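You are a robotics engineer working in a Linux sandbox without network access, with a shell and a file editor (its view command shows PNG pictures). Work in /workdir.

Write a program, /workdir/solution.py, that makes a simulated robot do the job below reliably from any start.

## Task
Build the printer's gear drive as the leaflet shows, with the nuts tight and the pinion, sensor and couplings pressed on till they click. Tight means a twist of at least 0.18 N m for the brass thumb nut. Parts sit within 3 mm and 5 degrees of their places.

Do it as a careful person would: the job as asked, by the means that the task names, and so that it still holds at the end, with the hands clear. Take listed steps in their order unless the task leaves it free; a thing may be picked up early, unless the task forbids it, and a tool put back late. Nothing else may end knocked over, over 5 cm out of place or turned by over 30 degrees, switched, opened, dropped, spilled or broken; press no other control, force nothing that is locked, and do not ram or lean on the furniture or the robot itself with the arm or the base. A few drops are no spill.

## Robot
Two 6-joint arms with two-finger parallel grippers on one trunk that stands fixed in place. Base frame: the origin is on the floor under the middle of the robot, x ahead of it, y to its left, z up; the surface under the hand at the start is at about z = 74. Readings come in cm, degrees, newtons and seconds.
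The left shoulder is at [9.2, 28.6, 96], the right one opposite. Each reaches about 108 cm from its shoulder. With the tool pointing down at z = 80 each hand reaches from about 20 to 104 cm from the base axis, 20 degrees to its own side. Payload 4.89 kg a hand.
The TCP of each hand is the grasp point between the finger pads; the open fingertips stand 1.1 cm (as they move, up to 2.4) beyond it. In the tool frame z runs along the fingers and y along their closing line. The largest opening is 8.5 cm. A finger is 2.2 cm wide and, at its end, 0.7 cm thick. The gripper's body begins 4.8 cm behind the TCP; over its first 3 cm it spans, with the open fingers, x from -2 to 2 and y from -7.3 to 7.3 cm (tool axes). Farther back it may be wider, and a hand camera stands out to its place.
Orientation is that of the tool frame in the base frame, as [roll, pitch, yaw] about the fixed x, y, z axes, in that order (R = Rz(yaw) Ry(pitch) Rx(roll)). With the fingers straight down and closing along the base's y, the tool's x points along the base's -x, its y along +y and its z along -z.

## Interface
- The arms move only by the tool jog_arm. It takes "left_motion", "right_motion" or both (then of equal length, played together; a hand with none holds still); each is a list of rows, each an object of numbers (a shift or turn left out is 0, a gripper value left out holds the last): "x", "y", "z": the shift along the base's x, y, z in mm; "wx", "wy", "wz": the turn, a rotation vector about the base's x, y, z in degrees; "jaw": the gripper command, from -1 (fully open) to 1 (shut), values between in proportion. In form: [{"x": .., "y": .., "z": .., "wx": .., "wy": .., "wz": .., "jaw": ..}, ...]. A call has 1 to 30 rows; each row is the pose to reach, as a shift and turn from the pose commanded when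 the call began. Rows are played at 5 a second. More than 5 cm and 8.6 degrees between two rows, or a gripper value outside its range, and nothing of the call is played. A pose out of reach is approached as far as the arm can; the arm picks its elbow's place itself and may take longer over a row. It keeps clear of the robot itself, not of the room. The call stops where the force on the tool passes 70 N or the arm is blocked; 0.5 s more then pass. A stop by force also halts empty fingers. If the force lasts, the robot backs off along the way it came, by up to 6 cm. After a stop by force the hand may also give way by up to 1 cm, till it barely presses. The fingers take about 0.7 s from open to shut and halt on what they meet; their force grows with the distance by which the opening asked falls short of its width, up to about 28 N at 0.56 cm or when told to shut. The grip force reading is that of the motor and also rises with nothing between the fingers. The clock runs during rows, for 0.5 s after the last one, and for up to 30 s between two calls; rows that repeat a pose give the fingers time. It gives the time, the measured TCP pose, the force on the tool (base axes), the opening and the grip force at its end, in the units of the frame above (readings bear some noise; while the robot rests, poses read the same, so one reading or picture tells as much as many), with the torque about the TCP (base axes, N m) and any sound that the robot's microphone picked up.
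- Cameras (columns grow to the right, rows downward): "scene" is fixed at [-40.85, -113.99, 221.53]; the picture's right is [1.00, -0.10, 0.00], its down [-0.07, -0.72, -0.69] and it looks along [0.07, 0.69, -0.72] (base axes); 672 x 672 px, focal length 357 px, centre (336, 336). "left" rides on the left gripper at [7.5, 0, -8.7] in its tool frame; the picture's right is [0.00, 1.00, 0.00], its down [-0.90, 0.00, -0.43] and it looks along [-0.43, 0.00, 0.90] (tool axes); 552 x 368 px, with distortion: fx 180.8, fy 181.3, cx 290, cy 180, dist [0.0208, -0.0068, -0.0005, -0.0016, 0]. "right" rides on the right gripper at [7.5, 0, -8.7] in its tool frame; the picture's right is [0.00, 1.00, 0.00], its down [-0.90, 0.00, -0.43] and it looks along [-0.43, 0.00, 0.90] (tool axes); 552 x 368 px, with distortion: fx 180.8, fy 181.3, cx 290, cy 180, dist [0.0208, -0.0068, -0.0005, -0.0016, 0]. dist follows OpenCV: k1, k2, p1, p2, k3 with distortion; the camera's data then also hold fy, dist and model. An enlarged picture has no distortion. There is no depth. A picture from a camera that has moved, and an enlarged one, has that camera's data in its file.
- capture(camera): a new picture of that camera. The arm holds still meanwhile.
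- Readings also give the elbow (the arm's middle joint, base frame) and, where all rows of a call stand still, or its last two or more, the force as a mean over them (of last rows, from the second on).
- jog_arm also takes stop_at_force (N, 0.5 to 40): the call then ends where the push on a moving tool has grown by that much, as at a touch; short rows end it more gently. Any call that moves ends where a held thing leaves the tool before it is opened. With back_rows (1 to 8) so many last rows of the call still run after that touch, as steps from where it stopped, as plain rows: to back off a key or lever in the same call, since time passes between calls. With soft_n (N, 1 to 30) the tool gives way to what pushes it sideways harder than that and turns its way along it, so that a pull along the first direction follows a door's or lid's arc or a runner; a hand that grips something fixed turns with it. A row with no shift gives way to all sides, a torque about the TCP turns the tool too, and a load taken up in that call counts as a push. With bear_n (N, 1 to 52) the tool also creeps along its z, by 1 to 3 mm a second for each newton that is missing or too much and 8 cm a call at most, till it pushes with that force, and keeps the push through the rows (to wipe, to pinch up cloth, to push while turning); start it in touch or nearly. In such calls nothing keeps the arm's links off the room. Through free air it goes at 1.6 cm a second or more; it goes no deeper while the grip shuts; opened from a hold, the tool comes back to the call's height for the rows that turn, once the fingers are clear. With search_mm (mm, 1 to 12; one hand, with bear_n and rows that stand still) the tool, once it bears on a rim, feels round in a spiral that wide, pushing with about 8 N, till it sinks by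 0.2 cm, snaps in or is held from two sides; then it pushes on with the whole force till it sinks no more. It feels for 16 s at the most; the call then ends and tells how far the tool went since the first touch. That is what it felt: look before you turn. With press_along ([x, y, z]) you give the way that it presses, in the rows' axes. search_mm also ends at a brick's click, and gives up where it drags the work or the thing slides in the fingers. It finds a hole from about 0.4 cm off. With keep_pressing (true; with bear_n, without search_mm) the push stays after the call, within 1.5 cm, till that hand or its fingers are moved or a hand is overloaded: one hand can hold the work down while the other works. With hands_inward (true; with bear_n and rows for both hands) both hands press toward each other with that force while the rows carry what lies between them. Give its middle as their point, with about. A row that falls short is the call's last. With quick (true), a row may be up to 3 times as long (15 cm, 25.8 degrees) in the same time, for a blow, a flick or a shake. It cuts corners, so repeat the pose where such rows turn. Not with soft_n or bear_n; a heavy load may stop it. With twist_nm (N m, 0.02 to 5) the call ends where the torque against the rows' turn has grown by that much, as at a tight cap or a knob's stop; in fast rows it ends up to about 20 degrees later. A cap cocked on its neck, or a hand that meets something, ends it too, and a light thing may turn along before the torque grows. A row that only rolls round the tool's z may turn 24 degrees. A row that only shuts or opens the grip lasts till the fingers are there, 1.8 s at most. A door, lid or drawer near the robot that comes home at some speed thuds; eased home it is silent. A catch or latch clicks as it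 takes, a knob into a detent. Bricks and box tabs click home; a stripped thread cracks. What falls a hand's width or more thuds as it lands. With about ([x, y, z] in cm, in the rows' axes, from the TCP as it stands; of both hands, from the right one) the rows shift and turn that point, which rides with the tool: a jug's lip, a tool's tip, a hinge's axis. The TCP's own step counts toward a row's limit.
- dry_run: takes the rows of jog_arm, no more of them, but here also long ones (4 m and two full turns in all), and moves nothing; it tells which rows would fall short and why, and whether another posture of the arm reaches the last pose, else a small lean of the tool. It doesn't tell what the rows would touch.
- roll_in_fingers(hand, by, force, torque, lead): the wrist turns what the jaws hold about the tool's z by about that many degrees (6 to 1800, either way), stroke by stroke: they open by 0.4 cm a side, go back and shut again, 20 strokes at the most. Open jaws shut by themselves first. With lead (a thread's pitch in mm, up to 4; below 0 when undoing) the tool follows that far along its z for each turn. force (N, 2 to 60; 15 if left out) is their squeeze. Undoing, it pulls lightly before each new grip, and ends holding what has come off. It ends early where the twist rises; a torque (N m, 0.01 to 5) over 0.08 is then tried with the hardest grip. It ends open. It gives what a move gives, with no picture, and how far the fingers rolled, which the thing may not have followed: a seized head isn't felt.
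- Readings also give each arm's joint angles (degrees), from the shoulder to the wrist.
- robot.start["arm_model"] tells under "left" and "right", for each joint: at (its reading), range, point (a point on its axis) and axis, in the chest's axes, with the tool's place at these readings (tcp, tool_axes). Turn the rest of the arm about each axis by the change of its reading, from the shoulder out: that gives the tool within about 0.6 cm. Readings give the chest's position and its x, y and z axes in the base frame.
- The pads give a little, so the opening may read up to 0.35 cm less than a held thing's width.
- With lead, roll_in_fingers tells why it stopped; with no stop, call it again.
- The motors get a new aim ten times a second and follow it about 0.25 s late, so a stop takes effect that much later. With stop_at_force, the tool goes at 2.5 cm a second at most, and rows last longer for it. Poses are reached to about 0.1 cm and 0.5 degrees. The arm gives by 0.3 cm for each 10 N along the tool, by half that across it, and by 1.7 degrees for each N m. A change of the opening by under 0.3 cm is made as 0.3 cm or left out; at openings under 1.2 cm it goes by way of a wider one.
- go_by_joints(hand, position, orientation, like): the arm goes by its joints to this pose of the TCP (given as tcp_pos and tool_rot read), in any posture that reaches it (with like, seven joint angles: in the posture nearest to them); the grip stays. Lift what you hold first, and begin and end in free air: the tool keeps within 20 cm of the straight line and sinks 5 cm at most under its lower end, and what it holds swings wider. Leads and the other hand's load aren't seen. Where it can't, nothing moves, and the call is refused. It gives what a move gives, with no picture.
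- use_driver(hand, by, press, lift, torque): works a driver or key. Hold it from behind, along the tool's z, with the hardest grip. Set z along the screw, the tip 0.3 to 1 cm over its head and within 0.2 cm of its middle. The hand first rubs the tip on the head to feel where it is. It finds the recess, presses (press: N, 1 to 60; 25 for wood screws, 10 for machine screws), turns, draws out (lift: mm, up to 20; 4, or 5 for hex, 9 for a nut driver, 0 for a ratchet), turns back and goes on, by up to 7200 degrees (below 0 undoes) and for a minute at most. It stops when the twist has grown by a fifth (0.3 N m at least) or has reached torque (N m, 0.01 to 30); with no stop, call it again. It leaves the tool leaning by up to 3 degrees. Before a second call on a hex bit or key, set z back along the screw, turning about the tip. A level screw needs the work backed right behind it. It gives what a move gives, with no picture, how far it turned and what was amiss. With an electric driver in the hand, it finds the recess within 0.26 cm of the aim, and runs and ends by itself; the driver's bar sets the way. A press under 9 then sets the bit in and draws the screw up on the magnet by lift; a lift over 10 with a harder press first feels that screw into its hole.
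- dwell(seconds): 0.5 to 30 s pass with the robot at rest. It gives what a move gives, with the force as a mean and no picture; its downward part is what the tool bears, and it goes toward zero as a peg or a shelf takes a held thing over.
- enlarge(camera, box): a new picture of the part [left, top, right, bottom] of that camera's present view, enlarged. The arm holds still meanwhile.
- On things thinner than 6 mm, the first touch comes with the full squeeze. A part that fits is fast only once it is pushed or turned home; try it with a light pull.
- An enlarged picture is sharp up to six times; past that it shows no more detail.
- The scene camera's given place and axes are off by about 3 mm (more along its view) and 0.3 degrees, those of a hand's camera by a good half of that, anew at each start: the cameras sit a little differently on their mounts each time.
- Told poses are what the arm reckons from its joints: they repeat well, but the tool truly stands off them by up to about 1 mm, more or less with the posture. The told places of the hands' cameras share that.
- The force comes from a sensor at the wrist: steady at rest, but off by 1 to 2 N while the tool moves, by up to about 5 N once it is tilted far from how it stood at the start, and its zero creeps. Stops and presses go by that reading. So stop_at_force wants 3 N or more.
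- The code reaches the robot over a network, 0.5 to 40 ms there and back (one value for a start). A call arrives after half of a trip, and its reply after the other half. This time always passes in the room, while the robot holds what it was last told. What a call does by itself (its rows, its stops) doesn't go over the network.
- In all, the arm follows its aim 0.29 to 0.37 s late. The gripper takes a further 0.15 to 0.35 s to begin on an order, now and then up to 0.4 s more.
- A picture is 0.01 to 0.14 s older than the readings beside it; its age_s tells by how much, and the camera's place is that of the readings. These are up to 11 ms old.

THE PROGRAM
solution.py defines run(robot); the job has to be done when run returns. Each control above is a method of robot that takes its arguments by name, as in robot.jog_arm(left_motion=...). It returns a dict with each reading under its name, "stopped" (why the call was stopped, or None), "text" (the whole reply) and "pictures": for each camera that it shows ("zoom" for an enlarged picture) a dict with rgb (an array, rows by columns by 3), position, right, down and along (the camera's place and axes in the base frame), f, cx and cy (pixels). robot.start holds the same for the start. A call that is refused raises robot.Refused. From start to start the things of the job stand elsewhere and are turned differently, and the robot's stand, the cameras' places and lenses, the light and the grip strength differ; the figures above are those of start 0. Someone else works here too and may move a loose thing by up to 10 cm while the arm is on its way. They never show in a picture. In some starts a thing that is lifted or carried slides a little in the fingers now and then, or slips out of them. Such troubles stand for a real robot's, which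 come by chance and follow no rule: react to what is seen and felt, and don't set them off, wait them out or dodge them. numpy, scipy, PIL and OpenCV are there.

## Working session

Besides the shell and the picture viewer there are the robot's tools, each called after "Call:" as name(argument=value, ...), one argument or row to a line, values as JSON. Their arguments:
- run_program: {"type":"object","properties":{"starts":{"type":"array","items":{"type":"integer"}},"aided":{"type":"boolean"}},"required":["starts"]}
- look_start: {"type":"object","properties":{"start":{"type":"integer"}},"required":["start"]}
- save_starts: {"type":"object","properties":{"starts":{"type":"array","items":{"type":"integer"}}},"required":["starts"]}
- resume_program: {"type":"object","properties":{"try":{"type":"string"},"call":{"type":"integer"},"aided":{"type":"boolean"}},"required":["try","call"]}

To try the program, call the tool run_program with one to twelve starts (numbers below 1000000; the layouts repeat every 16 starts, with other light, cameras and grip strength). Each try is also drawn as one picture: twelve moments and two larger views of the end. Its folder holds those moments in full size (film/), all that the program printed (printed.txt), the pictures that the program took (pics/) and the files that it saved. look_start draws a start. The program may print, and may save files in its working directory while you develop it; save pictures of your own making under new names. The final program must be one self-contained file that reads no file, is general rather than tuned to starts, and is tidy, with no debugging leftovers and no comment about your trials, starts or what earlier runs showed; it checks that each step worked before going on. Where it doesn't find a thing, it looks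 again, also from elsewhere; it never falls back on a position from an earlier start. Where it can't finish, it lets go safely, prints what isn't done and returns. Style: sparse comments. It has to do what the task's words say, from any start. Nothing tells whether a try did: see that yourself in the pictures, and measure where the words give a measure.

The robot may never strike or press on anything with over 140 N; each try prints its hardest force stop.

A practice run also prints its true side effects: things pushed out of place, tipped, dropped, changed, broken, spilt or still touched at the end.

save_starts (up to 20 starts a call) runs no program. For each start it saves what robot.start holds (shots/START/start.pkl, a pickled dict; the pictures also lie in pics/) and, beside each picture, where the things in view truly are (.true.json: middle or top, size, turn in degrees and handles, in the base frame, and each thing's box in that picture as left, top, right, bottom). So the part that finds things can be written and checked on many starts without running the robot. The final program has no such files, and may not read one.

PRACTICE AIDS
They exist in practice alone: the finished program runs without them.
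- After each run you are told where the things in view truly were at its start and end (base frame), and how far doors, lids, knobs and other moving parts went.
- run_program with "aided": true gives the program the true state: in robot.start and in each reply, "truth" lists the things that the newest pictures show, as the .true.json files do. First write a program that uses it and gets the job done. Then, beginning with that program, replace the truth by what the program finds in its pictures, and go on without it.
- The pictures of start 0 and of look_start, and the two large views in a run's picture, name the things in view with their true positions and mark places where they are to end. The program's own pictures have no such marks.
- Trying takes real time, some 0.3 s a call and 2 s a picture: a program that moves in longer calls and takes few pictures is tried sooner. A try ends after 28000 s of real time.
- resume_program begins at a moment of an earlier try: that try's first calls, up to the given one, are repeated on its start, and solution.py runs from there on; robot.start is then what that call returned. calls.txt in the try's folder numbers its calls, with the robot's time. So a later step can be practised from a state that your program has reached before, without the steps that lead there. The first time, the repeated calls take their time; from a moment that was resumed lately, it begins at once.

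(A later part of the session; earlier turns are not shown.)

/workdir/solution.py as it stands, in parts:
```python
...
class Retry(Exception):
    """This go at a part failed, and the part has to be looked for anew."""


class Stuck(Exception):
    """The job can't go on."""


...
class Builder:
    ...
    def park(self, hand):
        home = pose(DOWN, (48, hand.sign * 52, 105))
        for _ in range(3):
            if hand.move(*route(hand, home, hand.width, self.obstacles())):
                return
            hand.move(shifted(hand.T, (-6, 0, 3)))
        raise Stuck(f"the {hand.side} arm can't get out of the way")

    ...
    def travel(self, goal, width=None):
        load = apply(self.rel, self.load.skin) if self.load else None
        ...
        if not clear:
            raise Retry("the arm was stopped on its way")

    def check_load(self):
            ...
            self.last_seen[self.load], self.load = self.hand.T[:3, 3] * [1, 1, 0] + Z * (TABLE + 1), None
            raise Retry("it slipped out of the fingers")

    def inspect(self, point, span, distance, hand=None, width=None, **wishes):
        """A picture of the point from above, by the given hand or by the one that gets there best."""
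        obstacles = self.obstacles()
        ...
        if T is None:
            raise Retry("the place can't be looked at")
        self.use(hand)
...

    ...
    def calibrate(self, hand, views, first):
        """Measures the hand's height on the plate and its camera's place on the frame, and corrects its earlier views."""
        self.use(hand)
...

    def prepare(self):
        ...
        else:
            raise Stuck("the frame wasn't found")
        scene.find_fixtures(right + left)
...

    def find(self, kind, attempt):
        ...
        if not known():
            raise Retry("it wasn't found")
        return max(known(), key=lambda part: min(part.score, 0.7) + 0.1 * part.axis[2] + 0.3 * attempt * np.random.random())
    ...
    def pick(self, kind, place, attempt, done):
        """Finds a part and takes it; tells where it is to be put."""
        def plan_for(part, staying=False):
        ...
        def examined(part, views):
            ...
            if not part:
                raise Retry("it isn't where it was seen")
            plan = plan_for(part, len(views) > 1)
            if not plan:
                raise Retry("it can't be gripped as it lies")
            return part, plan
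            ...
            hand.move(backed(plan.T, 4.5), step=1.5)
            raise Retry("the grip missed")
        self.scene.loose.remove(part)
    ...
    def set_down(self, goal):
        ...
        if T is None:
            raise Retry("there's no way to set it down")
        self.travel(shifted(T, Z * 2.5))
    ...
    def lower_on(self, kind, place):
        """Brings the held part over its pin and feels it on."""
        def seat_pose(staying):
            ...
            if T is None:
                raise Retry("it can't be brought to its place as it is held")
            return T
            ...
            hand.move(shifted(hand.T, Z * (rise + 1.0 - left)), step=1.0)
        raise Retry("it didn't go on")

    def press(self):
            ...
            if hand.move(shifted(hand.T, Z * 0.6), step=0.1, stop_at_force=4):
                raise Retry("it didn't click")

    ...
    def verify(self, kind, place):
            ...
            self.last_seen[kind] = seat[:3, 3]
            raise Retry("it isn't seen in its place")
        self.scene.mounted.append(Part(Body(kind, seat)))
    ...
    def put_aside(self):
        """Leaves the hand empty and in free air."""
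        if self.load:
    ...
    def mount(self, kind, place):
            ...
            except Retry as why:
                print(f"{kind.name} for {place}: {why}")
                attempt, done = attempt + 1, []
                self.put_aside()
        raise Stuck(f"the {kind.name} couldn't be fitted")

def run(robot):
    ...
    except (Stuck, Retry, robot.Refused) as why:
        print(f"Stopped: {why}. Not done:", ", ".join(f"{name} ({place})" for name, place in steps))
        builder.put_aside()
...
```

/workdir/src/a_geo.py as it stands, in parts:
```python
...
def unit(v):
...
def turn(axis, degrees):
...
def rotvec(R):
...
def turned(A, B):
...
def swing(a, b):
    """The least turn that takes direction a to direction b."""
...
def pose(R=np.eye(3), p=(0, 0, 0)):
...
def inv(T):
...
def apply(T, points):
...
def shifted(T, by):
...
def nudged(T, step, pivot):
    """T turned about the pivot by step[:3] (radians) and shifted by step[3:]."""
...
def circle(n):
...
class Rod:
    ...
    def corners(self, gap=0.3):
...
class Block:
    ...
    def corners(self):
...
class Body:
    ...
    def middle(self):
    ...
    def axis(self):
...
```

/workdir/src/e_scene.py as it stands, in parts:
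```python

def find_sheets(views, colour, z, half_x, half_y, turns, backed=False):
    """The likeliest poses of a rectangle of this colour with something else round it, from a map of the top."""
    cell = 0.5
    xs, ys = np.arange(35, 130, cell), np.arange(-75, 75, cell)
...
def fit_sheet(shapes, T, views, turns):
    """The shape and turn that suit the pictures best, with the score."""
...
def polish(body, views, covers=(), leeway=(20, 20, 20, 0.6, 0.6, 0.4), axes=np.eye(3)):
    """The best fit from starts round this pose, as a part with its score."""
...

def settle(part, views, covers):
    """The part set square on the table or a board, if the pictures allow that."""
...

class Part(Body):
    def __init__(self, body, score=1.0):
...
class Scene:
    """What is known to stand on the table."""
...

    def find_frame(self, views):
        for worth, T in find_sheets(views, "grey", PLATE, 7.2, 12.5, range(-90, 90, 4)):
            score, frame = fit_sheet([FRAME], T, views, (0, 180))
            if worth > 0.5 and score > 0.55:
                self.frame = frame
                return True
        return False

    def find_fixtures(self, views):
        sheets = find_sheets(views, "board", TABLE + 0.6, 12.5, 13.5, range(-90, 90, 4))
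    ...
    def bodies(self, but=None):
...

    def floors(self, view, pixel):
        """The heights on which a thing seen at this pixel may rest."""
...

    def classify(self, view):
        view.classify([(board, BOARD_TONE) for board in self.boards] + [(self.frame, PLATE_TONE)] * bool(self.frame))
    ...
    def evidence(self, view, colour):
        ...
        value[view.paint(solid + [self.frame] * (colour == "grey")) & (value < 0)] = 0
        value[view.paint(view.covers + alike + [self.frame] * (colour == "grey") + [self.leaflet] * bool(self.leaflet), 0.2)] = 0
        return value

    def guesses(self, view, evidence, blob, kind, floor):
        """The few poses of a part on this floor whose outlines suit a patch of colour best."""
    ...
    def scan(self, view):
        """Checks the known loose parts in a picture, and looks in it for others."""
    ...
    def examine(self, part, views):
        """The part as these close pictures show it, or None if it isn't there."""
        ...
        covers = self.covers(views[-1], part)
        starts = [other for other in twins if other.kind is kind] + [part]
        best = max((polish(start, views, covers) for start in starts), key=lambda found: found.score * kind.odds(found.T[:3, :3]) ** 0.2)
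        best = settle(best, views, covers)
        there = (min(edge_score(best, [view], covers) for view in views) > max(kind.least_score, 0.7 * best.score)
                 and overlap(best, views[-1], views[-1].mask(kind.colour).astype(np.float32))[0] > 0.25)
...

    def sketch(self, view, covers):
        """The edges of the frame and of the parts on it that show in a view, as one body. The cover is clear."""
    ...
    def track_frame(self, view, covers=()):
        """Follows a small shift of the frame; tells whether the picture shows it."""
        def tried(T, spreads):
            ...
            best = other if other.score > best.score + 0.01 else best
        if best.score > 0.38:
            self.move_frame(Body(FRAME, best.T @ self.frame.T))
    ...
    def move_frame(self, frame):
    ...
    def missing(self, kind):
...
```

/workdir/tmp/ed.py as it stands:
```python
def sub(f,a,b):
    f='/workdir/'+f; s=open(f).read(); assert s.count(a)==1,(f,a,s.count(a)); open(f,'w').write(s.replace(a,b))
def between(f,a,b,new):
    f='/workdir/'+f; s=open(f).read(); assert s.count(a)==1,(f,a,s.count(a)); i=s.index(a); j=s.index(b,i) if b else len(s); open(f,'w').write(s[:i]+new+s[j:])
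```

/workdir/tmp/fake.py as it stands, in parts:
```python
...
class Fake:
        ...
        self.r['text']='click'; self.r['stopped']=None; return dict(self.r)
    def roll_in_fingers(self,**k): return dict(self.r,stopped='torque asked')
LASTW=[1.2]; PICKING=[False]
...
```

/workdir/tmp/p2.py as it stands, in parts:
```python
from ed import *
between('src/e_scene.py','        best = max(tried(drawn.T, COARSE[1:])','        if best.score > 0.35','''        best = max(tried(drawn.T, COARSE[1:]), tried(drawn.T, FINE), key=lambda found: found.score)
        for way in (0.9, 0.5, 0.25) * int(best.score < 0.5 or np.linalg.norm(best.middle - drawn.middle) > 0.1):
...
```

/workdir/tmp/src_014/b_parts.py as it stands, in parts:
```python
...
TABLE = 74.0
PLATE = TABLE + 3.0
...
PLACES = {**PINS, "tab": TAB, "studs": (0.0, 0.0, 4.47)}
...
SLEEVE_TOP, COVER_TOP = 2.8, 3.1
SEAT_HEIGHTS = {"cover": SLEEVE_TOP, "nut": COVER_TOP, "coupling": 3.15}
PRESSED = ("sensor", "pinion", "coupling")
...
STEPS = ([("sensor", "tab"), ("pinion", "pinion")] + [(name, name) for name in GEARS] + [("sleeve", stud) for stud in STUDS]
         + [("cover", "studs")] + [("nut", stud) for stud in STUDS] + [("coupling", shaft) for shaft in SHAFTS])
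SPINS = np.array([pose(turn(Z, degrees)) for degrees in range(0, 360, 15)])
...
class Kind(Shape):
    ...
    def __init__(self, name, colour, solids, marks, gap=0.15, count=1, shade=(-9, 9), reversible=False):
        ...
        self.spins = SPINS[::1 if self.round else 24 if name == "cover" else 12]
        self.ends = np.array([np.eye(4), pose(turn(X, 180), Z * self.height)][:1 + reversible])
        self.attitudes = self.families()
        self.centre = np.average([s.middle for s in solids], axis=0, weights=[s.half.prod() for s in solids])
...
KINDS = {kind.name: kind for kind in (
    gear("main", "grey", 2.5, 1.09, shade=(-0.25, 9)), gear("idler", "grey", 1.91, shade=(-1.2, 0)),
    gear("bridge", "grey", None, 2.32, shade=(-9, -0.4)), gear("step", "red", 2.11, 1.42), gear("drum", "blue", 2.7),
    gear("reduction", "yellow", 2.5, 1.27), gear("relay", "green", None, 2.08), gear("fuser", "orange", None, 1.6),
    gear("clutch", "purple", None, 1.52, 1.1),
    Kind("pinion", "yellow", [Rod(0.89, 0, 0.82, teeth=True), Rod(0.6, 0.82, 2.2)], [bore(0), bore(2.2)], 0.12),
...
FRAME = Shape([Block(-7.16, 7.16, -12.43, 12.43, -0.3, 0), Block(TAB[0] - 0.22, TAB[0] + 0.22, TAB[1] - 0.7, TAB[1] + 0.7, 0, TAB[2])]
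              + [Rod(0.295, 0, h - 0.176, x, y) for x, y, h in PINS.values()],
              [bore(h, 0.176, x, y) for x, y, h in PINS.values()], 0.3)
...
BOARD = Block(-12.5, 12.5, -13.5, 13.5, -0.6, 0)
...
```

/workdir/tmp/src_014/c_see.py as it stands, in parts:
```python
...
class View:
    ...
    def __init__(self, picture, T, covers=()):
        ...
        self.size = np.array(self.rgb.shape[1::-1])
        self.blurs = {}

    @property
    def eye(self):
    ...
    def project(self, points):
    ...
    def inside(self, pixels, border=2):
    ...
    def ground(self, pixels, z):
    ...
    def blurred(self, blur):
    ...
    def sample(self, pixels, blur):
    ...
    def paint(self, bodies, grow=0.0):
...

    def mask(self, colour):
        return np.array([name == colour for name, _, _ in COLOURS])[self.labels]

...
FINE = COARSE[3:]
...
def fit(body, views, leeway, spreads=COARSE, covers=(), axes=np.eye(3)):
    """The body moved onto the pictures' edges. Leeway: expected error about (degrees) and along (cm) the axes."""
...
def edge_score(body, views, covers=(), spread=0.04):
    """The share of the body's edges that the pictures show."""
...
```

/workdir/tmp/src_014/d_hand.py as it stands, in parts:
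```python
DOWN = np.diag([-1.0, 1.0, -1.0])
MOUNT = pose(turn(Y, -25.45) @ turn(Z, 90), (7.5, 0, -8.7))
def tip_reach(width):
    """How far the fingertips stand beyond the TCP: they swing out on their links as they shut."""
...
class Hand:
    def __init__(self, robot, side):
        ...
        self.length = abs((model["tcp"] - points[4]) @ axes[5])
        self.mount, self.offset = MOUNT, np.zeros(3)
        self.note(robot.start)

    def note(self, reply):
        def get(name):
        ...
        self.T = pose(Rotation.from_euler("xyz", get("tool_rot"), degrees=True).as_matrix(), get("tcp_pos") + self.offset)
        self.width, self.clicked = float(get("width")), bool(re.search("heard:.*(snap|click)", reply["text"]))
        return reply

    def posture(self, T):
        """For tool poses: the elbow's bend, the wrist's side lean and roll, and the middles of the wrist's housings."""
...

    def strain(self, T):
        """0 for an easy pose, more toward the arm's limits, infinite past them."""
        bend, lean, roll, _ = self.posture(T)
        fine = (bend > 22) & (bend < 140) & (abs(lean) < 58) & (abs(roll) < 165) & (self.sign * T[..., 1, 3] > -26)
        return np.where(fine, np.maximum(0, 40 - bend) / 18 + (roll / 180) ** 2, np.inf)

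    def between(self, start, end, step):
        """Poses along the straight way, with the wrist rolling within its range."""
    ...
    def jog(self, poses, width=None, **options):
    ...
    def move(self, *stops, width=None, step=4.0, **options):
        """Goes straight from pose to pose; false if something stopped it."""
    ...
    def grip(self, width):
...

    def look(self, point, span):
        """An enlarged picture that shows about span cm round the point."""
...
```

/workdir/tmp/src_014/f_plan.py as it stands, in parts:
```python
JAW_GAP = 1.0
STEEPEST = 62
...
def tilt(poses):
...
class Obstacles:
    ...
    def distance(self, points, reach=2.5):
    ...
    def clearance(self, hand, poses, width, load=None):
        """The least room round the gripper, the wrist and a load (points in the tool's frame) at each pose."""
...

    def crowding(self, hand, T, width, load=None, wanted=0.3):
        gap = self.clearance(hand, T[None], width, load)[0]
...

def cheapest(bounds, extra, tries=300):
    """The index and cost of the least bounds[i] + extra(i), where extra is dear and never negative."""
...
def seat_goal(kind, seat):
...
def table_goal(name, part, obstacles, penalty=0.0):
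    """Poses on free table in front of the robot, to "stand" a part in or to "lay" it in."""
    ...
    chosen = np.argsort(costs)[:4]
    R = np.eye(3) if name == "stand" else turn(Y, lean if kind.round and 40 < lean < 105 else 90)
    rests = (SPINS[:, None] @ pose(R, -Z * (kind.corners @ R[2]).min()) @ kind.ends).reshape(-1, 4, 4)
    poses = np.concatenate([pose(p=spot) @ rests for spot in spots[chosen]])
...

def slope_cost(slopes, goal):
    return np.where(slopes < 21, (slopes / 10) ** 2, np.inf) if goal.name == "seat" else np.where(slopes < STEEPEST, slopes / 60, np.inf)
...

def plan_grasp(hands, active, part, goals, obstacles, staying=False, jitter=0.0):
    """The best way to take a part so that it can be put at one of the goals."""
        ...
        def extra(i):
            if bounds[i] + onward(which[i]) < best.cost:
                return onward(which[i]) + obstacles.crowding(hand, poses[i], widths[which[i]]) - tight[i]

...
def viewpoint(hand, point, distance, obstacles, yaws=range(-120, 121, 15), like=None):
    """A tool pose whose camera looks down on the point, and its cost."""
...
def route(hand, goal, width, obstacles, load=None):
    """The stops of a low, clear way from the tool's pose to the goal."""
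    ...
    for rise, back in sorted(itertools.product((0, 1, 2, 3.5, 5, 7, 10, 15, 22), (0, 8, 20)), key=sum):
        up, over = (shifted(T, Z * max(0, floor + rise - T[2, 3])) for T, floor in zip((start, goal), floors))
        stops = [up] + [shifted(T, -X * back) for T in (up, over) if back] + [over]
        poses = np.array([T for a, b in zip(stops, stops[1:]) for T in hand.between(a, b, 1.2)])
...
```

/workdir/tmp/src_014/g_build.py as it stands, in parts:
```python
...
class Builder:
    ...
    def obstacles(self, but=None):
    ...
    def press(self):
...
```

View /workdir/tmp/m0.png

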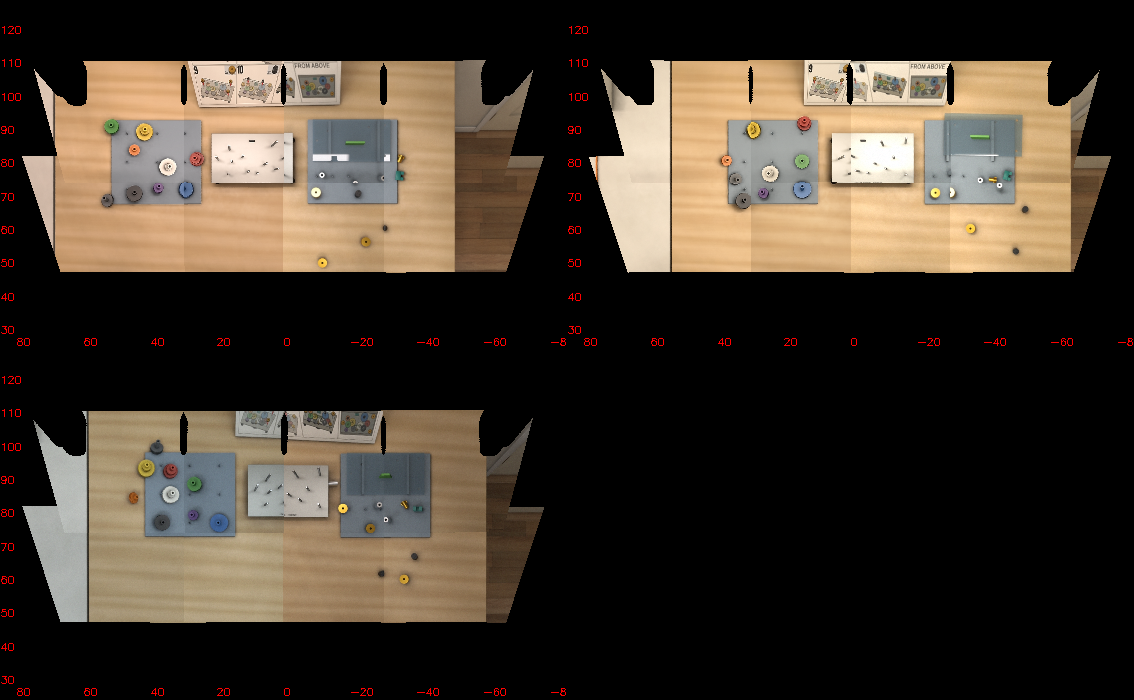

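```bash
cd /workdir/tmp && cat > p3.py <<'EOF'
from ed import *
# ---- see
sub('src/c_see.py','''        self.blurs = {}
''','''        self.blurs, self.changed = {}, False
''')
sub('src/c_see.py','''    def mask(self, colour):
''','''    def compare(self, earlier, shift):
        """Marks what has changed since an earlier view from this place; shift takes the frame back to where it stood then."""
        grid = np.stack(np.meshgrid(*map(np.arange, self.size)), -1)
        pixels = earlier.project(apply(shift, self.ground(grid, PLATE + 1.4)))
        change = np.log((self.blurred(1.1) + 10) / (earlier.sample(pixels, 1.1) + 10))
        change = (abs(change - np.median(change, axis=(0, 1))).max(2) > 0.12) & earlier.inside(pixels)
        solid = cv2.morphologyEx(change.astype(np.uint8), cv2.MORPH_OPEN, np.ones((3, 3)))
        self.changed = cv2.morphologyEx(solid, cv2.MORPH_CLOSE, np.ones((7, 7))) > 0

    def mask(self, colour):
''')
# ---- hand
sub('src/d_hand.py','''        self.mount, self.offset = MOUNT, np.zeros(3)
''','''        self.mount, self.offset, self.clicked = MOUNT, np.zeros(3), False
''')
sub('src/d_hand.py','''        self.width, self.clicked = float(get("width")), bool(re.search("heard:.*(snap|click)", reply["text"]))
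''','''        self.width = float(get("width"))
        self.clicked |= bool(re.search("heard:.*(snap|click)", reply["text"]))
''')
sub('src/d_hand.py','''    def strain(self, T):''','''    def strain(self, T, slack=0):''')
sub('src/d_hand.py','''fine = (bend > 22) & (bend < 140) & (abs(lean) < 58) & (abs(roll) < 165) &''','''fine = (bend > 22 - slack) & (bend < 140) & (abs(lean) < 58 + slack) & (abs(roll) < 165 + slack) &''')
sub('src/d_hand.py','''    def between(self, start, end, step):''','''    def within_reach(self, T):
        while self.posture(T)[0] < 16:
            T = shifted(T, 0.3 * unit((self.shoulder - T[:3, 3]) * [1, 1, 0]))
        return T

    def between(self, start, end, step):''')
sub('src/d_hand.py','''    def look(self, point, span):''','''    def press(self, forces):
        """Bears down harder and harder, till a click is heard."""
        for force in forces:
            if not self.clicked:
                self.jog([self.T] * 5, bear_n=force, press_along=[0, 0, -1])

    def look(self, point, span):''')
# ---- scene
between('src/e_scene.py','def settle(','class Part','''def settle(part, views, covers, floor):
    """The part set square on its floor, if the pictures allow that."""
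    R, up = part.T[:3, :3], part.T[2, :3]
    square = abs(up) < 0.14
    if not (square[2] or square[:2].all()):
        return part
    step = np.radians(rotvec(swing(R @ np.where(square, 0, up), Z)))
    body = Body(part.shape, nudged(part.T, np.r_[step, 0, 0, 0], part.middle))
    drop = floor - body.corners()[:, 2].min()
    resting = abs(drop) < 0.4 and (abs(up[2]) > 0.9 or not any(getattr(solid, "teeth", False) for solid in part.shape.solids))
    body.T = shifted(body.T, Z * drop * resting)
    body = fit(body, views, (0.01, 0.01, 5, 0.3, 0.3, 0.002 if resting else 0.2), FINE, covers)
    score = edge_score(body, views, covers)
    return Part(body, score) if score > part.score - 0.08 else part


''')
between('src/e_scene.py','    def find_frame(','    def find_fixtures','''    def find_frame(self, views):
        """Looks for the plate anywhere in the views; tells how well it was seen."""
        sheets = find_sheets(views, "grey", PLATE, 7.2, 12.5, range(-90, 90, 4))
        found = [fit_sheet([FRAME], T, views, (0, 180)) for worth, T in sheets if worth > 0.4]
        return max(found, key=lambda option: option[0], default=(0, None))

''')
between('src/e_scene.py','    def floors(','    def classify','''    def floor(self, point):
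        """The height of the table or of the board at this point."""
        return TABLE + 0.6 * any(BOARD.distance(apply(inv(board.T), [point]) * [1, 1, 0])[0] < 0.1 for board in self.boards)

    def floors(self, view, pixel):
        """The heights on which a thing seen at this pixel may rest."""
        point = view.ground(pixel, TABLE + 1)
        if (abs(apply(inv(self.frame.T), point))[:2] > (37, 58)).any():
            return []
        covered = any(part.kind.name == "cover" for part in self.mounted)
        on_frame = FRAME.solids[0].distance(apply(inv(self.frame.T), view.ground([pixel], PLATE + 2)) * [1, 1, 0])[0] < 1.5
        return [self.floor(point)] + [PLATE + z for z in (0, 1.3, COVER_TOP if covered else 2.5) if on_frame]

''')
sub('src/e_scene.py','''+ [self.leaflet] * bool(self.leaflet), 0.2)] = 0
        return value
''','''+ [self.leaflet] * bool(self.leaflet), 0.2)] = 0
        value[view.changed & view.mask(colour) & ~view.paint(view.covers + self.loose, 0.2)] = 1
        return value
''')
sub('src/e_scene.py','''        starts = [other for other in twins if other.kind is kind] + [part]
''','''        starts = [other for other in twins if other.kind is kind] + [part]
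        if abs(part.axis[2]) > 0.95 and kind.name in ("pinion", "coupling", "nut", "sensor"):
            starts.append(Body(kind, part.T @ kind.flip))
''')
sub('src/e_scene.py','best = settle(best, views, covers)','best = settle(best, views, covers, self.floor(best.middle))')
sub('src/b_parts.py','''        self.ends = np.array([np.eye(4), pose(turn(X, 180), Z * self.height)][:1 + reversible])
''','''        self.flip = pose(turn(X, 180), Z * self.height)
        self.ends = np.array([np.eye(4), self.flip][:1 + reversible])
''')
# ---- plan
between('src/f_plan.py','    def crowding(','def cheapest','''    def crowding(self, hand, T, width, load=None, wanted=0.3, way=np.zeros(3)):
        """The cost of the lack of room at a pose and a little way off it."""
        gap = self.clearance(hand, np.array([T, shifted(T, way)][:1 + way.any()]), width, load).min()
        return np.inf if gap < 0.06 else 3 * max(0, wanted - gap)


''')
sub('src/f_plan.py','''    R = np.eye(3) if name == "stand" else turn(Y, lean if kind.round and 40 < lean < 105 else 90)
''','''    laid = 90 if not kind.round else max(45, lean - 95) if lean > 110 else lean if lean > 40 else 90
    R = turn(Y, laid * (name == "lay"))
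''')
between('src/f_plan.py','def slope_cost(','def plan_grasp','''def slope_cost(slopes, goal, slack=0):
    steepest, cost = (21, (slopes / 10) ** 2) if goal.name == "seat" else (STEEPEST, slopes / 60)
    return np.where(slopes < steepest + slack, cost, np.inf)


def put_pose(hand, kind, rel, width, goal, obstacles, slack=0, staying=False):
    """The best tool pose, and its cost, for setting a part held at rel down at this goal."""
    poses = goal.poses @ inv(rel)
    costs = goal.costs + slope_cost(tilt(poses), goal, slack) + hand.strain(poses, slack)
    costs = costs + staying * (turned(poses, hand.T) / 30 + np.linalg.norm((poses - hand.T)[:, :2, 3], axis=1) / 3)
    load, wanted = (None, 0.25) if goal.name == "seat" else (apply(rel, kind.skin), 0.25 + 0.1 * kind.radius)
    i, cost = cheapest(costs, lambda i: obstacles.crowding(hand, poses[i], width, load, wanted, 2.7 * Z), 24)
    return None if i is None else poses[i], cost


''')
sub('src/f_plan.py','''obstacles.crowding(hand, poses[i], widths[which[i]]) - tight[i]''','''obstacles.crowding(hand, poses[i], widths[which[i]], way=-2.2 * poses[i, :3, 2]) - tight[i]''')
sub('src/f_plan.py','''        up, over = (shifted(T, Z * max(0, floor + rise - T[2, 3])) for T, floor in zip((start, goal), floors))
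''','''        up, over = (hand.within_reach(shifted(T, Z * max(0, floor + rise - T[2, 3]))) for T, floor in zip((start, goal), floors))
''')
EOF
python3 p3.py
```

```text
(no output)
```

```bash
cd /workdir/tmp && cat > p4.py <<'EOF'
from ed import *
sub('src/f_plan.py','''    load, wanted = (None, 0.25) if goal.name == "seat" else (apply(rel, kind.skin), 0.25 + 0.1 * kind.radius)
    i, cost = cheapest(costs, lambda i: obstacles.crowding(hand, poses[i], width, load, wanted, 2.7 * Z), 24)
''','''    load = None if goal.name == "seat" else apply(rel, 1.1 * kind.skin)
    i, cost = cheapest(costs, lambda i: obstacles.crowding(hand, poses[i], width, load, 0.25, 2.7 * Z), 24)
''')
EOF
python3 p4.py; cat > /workdir/src/g_build.py <<'EOF'


ATTEMPTS = 10
OPEN = 8.5
FRAME_SEEN = 0.38


class Retry(Exception):
    """This go at a part failed, and the part has to be looked for anew."""


class Stuck(Exception):
    """The job can't go on."""


def backed(T, by):
    return T @ pose(p=-Z * by)


def tips_at(points, width, leans=(0,)):
    """Tool poses of every turn with the fingertips at one of these points."""
    turns = [pose(turn(axis, lean)) @ SPINS @ pose(DOWN) for lean in leans for axis in circle(8 if lean else 1)]
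    return np.concatenate([pose(p=point) @ backed(np.concatenate(turns), tip_reach(width)) for point in points])


class Builder:
    def __init__(self, robot):
        self.robot, self.scene = robot, Scene()
        self.left, self.right = self.hands = Hand(robot, "left"), Hand(robot, "right")
        self.hand, self.overview = None, None
        self.load, self.rel, self.held_width = None, None, 0.0
        self.last_seen = {}

    # Moving

    def obstacles(self, but=None):
        return Obstacles(self.scene.bodies(but) if self.scene.frame else [])

    def park(self, hand):
        home = pose(DOWN, (48, hand.sign * 52, 105))
        for _ in range(3):
            if hand.move(*route(hand, home, hand.width, self.obstacles())):
                return
            hand.move(shifted(hand.T, (-6, 0, 3)))
        raise Stuck(f"the {hand.side} arm can't get out of the way")

    def use(self, hand):
        if self.hand not in (hand, None):
            self.park(self.hand)
        self.hand = hand

    def travel(self, goal, width=None):
        load = apply(self.rel, self.load.skin) if self.load else None
        size = self.held_width if self.load else max(self.hand.width, width or 0)
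        clear = self.hand.move(*route(self.hand, goal, size, self.obstacles(), load), width=width, step=2.5 if self.load else 4)
        self.check_load()
        if not clear:
            raise Retry("the arm was stopped on its way")

    def approach(self, poses, width, part=None, hands=None):
        """Brings a hand to just short of whichever of these poses it takes best, and tells that pose."""
        obstacles, options = self.obstacles(part), []
        for hand in hands or self.hands:
            costs = hand.strain(poses, 3) + (tilt(poses) / 10) ** 2 + turned(poses, hand.T) / 100 + (hand is not self.hand)
            options.append((hand, *cheapest(costs, lambda i: obstacles.crowding(hand, poses[i], width, wanted=0.8))))
        hand, i, _ = min(options, key=lambda option: option[2])
        if i is None:
            raise Retry("the place can't be reached")
        self.use(hand)
        self.travel(backed(poses[i], 3.5), width and width + JAW_GAP)
        return poses[i]

    def check_load(self):
        if self.load and self.hand.width < self.held_width - 0.45:
            self.last_seen[self.load], self.load = self.hand.T[:3, 3] * [1, 1, 0] + Z * (TABLE + 1), None
            raise Retry("it slipped out of the fingers")

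    # Looking

    def inspect(self, point, span, distance, hand=None, width=OPEN, **wishes):
        """A picture of the point from above, by the given hand or by the one that gets there best."""
        obstacles = self.obstacles()
        options = [(one, *viewpoint(one, point, distance, obstacles, **wishes)) for one in ([hand] if hand else self.hands)]
        hand, T, _ = min(options, key=lambda option: option[2] + 0.6 * (option[0] is not self.hand))
        if T is None:
            raise Retry("the place can't be looked at")
        self.use(hand)
        self.travel(T, width)
        return hand.look(point, span)

    def survey(self, hand, height):
        self.use(hand)
        views = []
        for x, y in ((62, 45), (90, 45), (90, 15), (62, 15)):
            self.travel(pose(DOWN, (min(84, x + 5), y * hand.sign, height)), OPEN)
            views.append(hand.look(np.array([x, y * hand.sign, TABLE]), height - 69))
            self.scene.classify(views[-1])
        return views

    def locate_frame(self, view):
        scene = self.scene
        for _ in range(2):
            if scene.track_frame(view) > FRAME_SEEN:
                return
            view = self.inspect(scene.frame.T[:3, 3], 40, 34, self.hand, yaws=range(-30, 31, 15))
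            scene.classify(view)
            score, frame = scene.find_frame([view])
            if score > 0.3:
                scene.move_frame(Body(FRAME, shifted(frame.T, Z * (PLATE - frame.T[2, 3]))))
        raise Retry("the frame isn't seen")

    def oversee(self):
        """A picture of the whole frame, which is kept to show later what has fallen on it."""
        view = self.inspect(self.scene.frame.T[:3, 3] + Z, 25, 25, self.hand, yaws=range(-45, 46, 15))
        hand, T = self.hand, self.hand.T
        self.locate_frame(view)
        return Overview(hand, T, view, self.scene.frame.T)

    def review(self):
        """Looks for what has come to lie on and round the frame since the last step."""
        then = self.overview
        self.use(then.hand)
        self.travel(then.T, OPEN)
        view = then.hand.look(then.frame[:3, 3] + Z, 25)
        self.locate_frame(view)
        view.compare(then.view, then.frame @ inv(self.scene.frame.T))
        self.scene.scan(view)

    def calibrate(self, hand, views, first):
        """Measures the hand's height on the plate and its camera's place on the frame, and corrects its earlier views."""
        scene = self.scene
        close = [self.inspect(scene.frame.T[:3, 3], 22, 24, hand, yaws=(yaw - 15, yaw, yaw + 15)) for yaw in (-75, 0, 75)]
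        score, rough = fit_sheet([FRAME], scene.frame.T, close[1:2], (0,))
        if score < 0.5:
            raise Retry("the frame isn't where it was seen")
        spots = [(x, y, 1.2) for x, y in ((-5.8, 5), (-5.8, -6), (5.8, 5), (5.8, -7), (-4, 11), (4, -0.8))]
        T = self.approach(tips_at(apply(scene.frame.T, spots), 0), 0, hands=[hand])
        hand.move(T, step=1.5)
        hand.move(shifted(T, -Z * 2.2), step=0.15, stop_at_force=3)
        offset = Z * (PLATE + tip_reach(0) - hand.T[2, 3])
        hand.move(shifted(T, Z * 5), step=2)
        if abs(offset[2]) > 0.5:
            raise Retry("the plate wasn't felt")
        for view in close:
            view.T = shifted(view.T, offset)
        seen, twist = calibrate(Body(FRAME, shifted(rough.T, Z * (PLATE - rough.T[2, 3]))), close)
        if first:
            scene.frame = seen
        gap = scene.frame.T[:3, 3] - seen.T[:3, 3]
        offset += gap * (np.linalg.norm(gap) < 0.4)
        hand.offset, hand.mount, hand.T = hand.offset + offset, hand.mount @ twist, shifted(hand.T, offset)
        for view in views:
            view.T = shifted(view.T @ twist, offset)

    def prepare(self):
        scene = self.scene
        self.park(self.left)
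        for height in (102, 110, 106):
            try:
                right, left = self.survey(self.right, height), self.survey(self.left, height)
                score, frame = max(scene.find_frame(left), scene.find_frame(right), key=lambda found: found[0])
                if score < 0.45:
                    raise Retry("the frame wasn't found")
                scene.frame = Body(FRAME, shifted(frame.T, Z * (PLATE - frame.T[2, 3])))
                scene.find_fixtures(right + left)
                self.calibrate(self.left, left, True)
                self.calibrate(self.right, right, False)
                scene.find_fixtures(right + left)
                for view in left + right:
                    scene.scan(view)
                self.overview = self.oversee()
                return
            except Retry as why:
                print(f"Looking round: {why}")
        raise Stuck("the frame couldn't be made out")

    def find(self, kind, attempt):
        """A loose part of this kind. While one is missing, the table is searched, beginning where one was last."""
        last = self.last_seen.get(kind, self.scene.frame.T[:3, 3])
        grid = [self.scene.frame.T[:3, 3] + [x, y, -2] for x in (-24, -6, 12) for y in range(-48, 49, 24)]
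        for spot in [last] + sorted(grid, key=lambda spot: np.linalg.norm(spot - last)):
            if self.scene.missing(kind) <= 0:
                break
            try:
                self.scene.scan(self.inspect(spot, 26, 30, yaws=range(60, 121, 15) if attempt % 3 == 2 else range(-30, 31, 15)))
            except Retry:
                continue
        known = [part for part in self.scene.loose if part.kind is kind]
        if not known:
            raise Retry("it wasn't found")
        return max(known, key=lambda part: min(part.score, 0.7) + 0.1 * part.axis[2] + 0.5 * (part.middle[2] > PLATE)
                   + 0.2 * attempt * np.random.random())

    # Handling a part

    def seat(self, kind, place):
        return self.scene.frame.T @ pose(p=(*PLACES[place][:2], SEAT_HEIGHTS.get(kind.name, 0)))

    def pick(self, kind, place, attempt, done):
        """Finds a part and takes it; tells where it is to be put."""
        def plan_for(part, staying=False):
            obstacles = self.obstacles(part)
            goals = [seat_goal(kind, self.seat(kind, place)), table_goal("stand", part, obstacles, 4 + 3 * done.count("stand"))]
            if part.axis[2] < 0.8:
                goals.append(table_goal("lay", part, obstacles, 7.7 + 4 * done.count("lay")))
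            return plan_grasp(self.hands, self.hand, part, goals, obstacles, staying, 0.3 * attempt)

        def examined(part, views):
            self.last_seen[kind] = part.middle
            part = self.scene.examine(part, views)
            if not part:
                raise Retry("it isn't where it was seen")
            plan = plan_for(part, len(views) > 1)
            if not plan:
                raise Retry("it can't be gripped as it lies")
            return part, plan

        part = self.find(kind, attempt)
        plan, span = plan_for(part), max(12, 2.3 * kind.radius)
        wishes = {"hand": plan.hand, "like": plan.T} if plan and attempt < 2 else {}
        above = self.inspect(part.middle, span, max(20, span), width=5, **wishes)
        part, plan = examined(part, [above])
        for _ in range(3):
            self.use(plan.hand)
            self.travel(backed(plan.T, 4.5), plan.width + JAW_GAP)
            part, plan = examined(part, [above, plan.hand.look(part.middle, span - 2)])
            if plan.hand is self.hand and turned(plan.T, self.hand.T) < 25:
                break
        else:
            self.use(plan.hand)
            self.travel(backed(plan.T, 4.5), plan.width + JAW_GAP)
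        self.take(part, plan)
        return plan.goal

    def take(self, part, plan):
        hand, kind = plan.hand, part.kind
        hand.move(backed(plan.T, 4.5), backed(plan.T, 2.8), width=plan.width + JAW_GAP)
        if hand.move(plan.T, step=0.5, stop_at_force=6):
            hand.grip(0)
        if abs(hand.width - plan.width) > 0.35:
            hand.grip(plan.width + JAW_GAP)
            hand.move(backed(plan.T, 4.5), step=1.5)
            raise Retry("the grip missed")
        self.scene.loose = [other for other in self.scene.loose if other is not part and (other.kind is not kind or kind.count > 1)]
        self.load, self.rel, self.held_width = kind, plan.rel, hand.width
        obstacles, load = self.obstacles(), apply(plan.rel, kind.skin)
        ways = [way for way in [Z, -hand.T[:3, 2], part.axis, -part.axis, *unit(Z + circle(8))] if way[2] > 0.3]
        rooms = [obstacles.clearance(hand, np.array([shifted(hand.T, way * d) for d in np.arange(0.6, 4.1, 0.5)]), plan.width, load)
                 for way in ways]
        way = ways[np.argmax([np.minimum(room, 0.1).sum() - 0.02 * i for i, room in enumerate(rooms)])]
        hand.move(hand.within_reach(shifted(hand.T, 4 * way)), step=1.0)
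        self.check_load()

    def put_pose(self, goal, staying=False):
        return put_pose(self.hand, self.load, self.rel, self.held_width, goal, self.obstacles(), 7, staying)[0]

    def see_load(self):
        """Measures how the part lies in the fingers; tells the picture."""
        hand, kind = self.hand, self.load
        held = Body(kind, hand.T @ self.rel)
        view = hand.look(held.middle - Z, max(12, 2.3 * kind.radius))
        self.check_load()
        held = polish(held, [view], (), (2, 8, 2, 0.12, 0.05, 0.25), hand.T[:3, :3])
        if held.score > 0.35:
            self.rel = inv(hand.T) @ held.T
        view.covers.append(Body(kind.coloured, hand.T @ self.rel))
        return view

    def release(self):
        hand, part = self.hand, Part(Body(self.load, self.hand.T @ self.rel), 0.6)
        self.load, self.last_seen[part.kind] = None, part.middle
        self.scene.loose.append(part)
        hand.grip(self.held_width + JAW_GAP)
        hand.move(backed(hand.T, 1.5), backed(hand.T, 4.5), step=1.5)
        return part

    def set_down(self, goal):
        T = self.put_pose(goal)
        if T is None:
            raise Retry("there's no way to set it down")
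        self.travel(shifted(T, Z * 2.5))
        self.see_load()
        better = self.put_pose(goal, True)
        T = T if better is None else better
        self.hand.move(shifted(T, Z * 2.5), shifted(T, Z * 0.6), step=2)
        self.hand.move(shifted(T, -Z * 0.15), step=0.15, stop_at_force=3)
        self.check_load()
        self.release()

    def put_aside(self):
        """Leaves the hand empty and in free air."""
        if self.load:
            self.hand.move(shifted(self.hand.T, Z * 3), step=1.5)
            part = Body(self.load, self.hand.T @ self.rel)
            for name in ("stand", "lay"):
                try:
                    return self.load and self.set_down(table_goal(name, part, self.obstacles()))
                except Retry:
                    continue
        if self.load:
            self.release()

    # Fitting a part

    def lower_on(self, kind, place):
        """Brings the held part over its pin and feels it on."""
        def seat_pose(staying):
            T = self.put_pose(seat_goal(kind, self.seat(kind, place)), staying)
            if T is None:
                raise Retry("it can't be brought to its place as it is held")
            return T

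        hand, rise = self.hand, PLACES[place][2] - SEAT_HEIGHTS.get(kind.name, 0)
        hand.clicked = False
        self.travel(shifted(seat_pose(False), Z * (rise + 1.0)))
        for _ in range(3):
            if self.scene.track_frame(self.see_load()) < 0.8 * FRAME_SEEN:
                raise Retry("the frame isn't where it was seen")
            T = seat_pose(True)
            hand.move(shifted(T, Z * (rise + 1.0)), shifted(T, Z * (rise + 0.25)), step=1.0)
            self.check_load()
            hand.jog([hand.T] * 3, bear_n=6, search_mm=4, press_along=[0, 0, -1])
            self.check_load()
            left = hand.T[2, 3] - T[2, 3]
            if -0.5 < left < (rise - 0.12 if kind.name in PRESSED else 0.85 if kind.name == "nut" else 0.3):
                return
            hand.move(shifted(hand.T, Z * (rise + 1.0 - left)), step=1.0)
        raise Retry("it didn't go on")

    def push_home(self, part, place):
        """Presses on the part's top with the shut fingertips."""
        top = self.seat(part.kind, place)[:3, 3] + Z * part.kind.height
        T = self.approach(tips_at([top + Z], 0, (0, 6, 12, 18)), 0, part)
        self.hand.clicked = False
        self.hand.move(T, step=1.5)
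        self.hand.press((8, 18, 26, 34, 40))
        self.hand.move(backed(T, 3.5), step=1.5)
        if not self.hand.clicked:
            raise Retry("it didn't click")

    def tighten(self, nut, place):
        def over_stud(z):
            return tips_at([np.r_[self.seat(nut.kind, place)[:2, 3], z]], 2.6)

        height = nut.T[2, 3] + 0.45
        T = self.approach(over_stud(height), 2.6, nut)
        hand = self.hand
        for _ in range(8):
            self.scene.track_frame(hand.look(nut.middle, 16), [nut])
            poses = over_stud(height)
            T = poses[np.argmin(turned(poses, hand.T) + hand.strain(poses, 7))]
            hand.move(T, width=2.6 + JAW_GAP, step=1.0)
            reply = hand.note(self.robot.roll_in_fingers(hand=hand.side, by=1800, force=20, torque=0.27, lead=1.0))
            height = np.clip(hand.T[2, 3] - tip_reach(2.6), PLATE + COVER_TOP + 0.4, height)
            if "torque asked" in (reply["stopped"] or ""):
                hand.move(shifted(hand.T, Z * 4.5), step=1.5)
                return
        hand.move(shifted(hand.T, Z * 4.5), width=2.6 + JAW_GAP, step=1.5)
        raise Stuck("the nut doesn't come tight")

    def verify(self, part, place, felt):
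        """Enters the part as fitted, if it is seen in its place or was felt to take hold there."""
        scene, kind = self.scene, part.kind
        scene.loose.remove(part)
        overview = self.oversee()
        seated = Part(Body(kind, self.seat(kind, place)))
        if not felt and scene.shows(seated, overview.view) < 0.3:
            raise Retry("it isn't seen in its place")
        self.overview = overview
        scene.mounted.append(seated)
        if sum(other.kind is kind for other in scene.mounted) == kind.count:
            scene.loose = [other for other in scene.loose if other.kind is not kind]

    def fit_part(self, kind, place, attempt):
        done = []
        while (goal := self.pick(kind, place, attempt, done)).name != "seat":
            self.set_down(goal)
            done.append(goal.name)
            if len(done) > 4:
                raise Retry("it can't be turned the right way up")
        self.lower_on(kind, place)
        if kind.name in PRESSED:
            self.hand.press((14, 19, 25))
        part = self.release()
        if kind.name == "nut":
            self.tighten(part, place)
        elif kind.name in PRESSED and not self.hand.clicked:
            self.push_home(part, place)
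        self.verify(part, place, kind.name in PRESSED + ("nut",))

    def mount(self, kind, place):
        for attempt in range(ATTEMPTS):
            try:
                if attempt:
                    self.review()
                return self.fit_part(kind, place, attempt)
            except Retry as why:
                print(f"{kind.name} for {place}: {why}")
                self.put_aside()
        raise Stuck(f"the {kind.name} couldn't be fitted")


def run(robot):
    builder, steps = Builder(robot), list(STEPS)
    try:
        builder.prepare()
        while steps:
            builder.mount(KINDS[steps[0][0]], steps[0][1])
            steps.pop(0)
    except (Stuck, Retry, robot.Refused) as why:
        print(f"Stopped: {why}. Not done:", ", ".join(f"{name} ({place})" for name, place in steps))
        builder.put_aside()
    if builder.hand:
        builder.park(builder.hand)
EOF
cat > p5.py <<'EOF'
from ed import *
sub('src/g_build.py','''FRAME_SEEN = 0.38
''','''Overview = namedtuple("Overview", "hand T view frame")
''')
sub('src/e_scene.py','''

def find_sheets(''','''

FRAME_SEEN = 0.38


def find_sheets(''')
sub('src/e_scene.py','if best.score > 0.38:','if best.score > FRAME_SEEN:')
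sub('src/e_scene.py','''    def sketch(self''','''    def shows(self, part, view):
        covers = self.covers(view, part)[1:]
        return edge_score(fit(part, [view], (1, 1, 1, 0.03, 0.03, 0.1), FINE, covers), [view], covers)

    def sketch(self''')
sub('src/e_scene.py','tells whether the picture shows it.','tells how well the picture shows it.')
EOF
python3 p5.py
```

```text
(no output)
```

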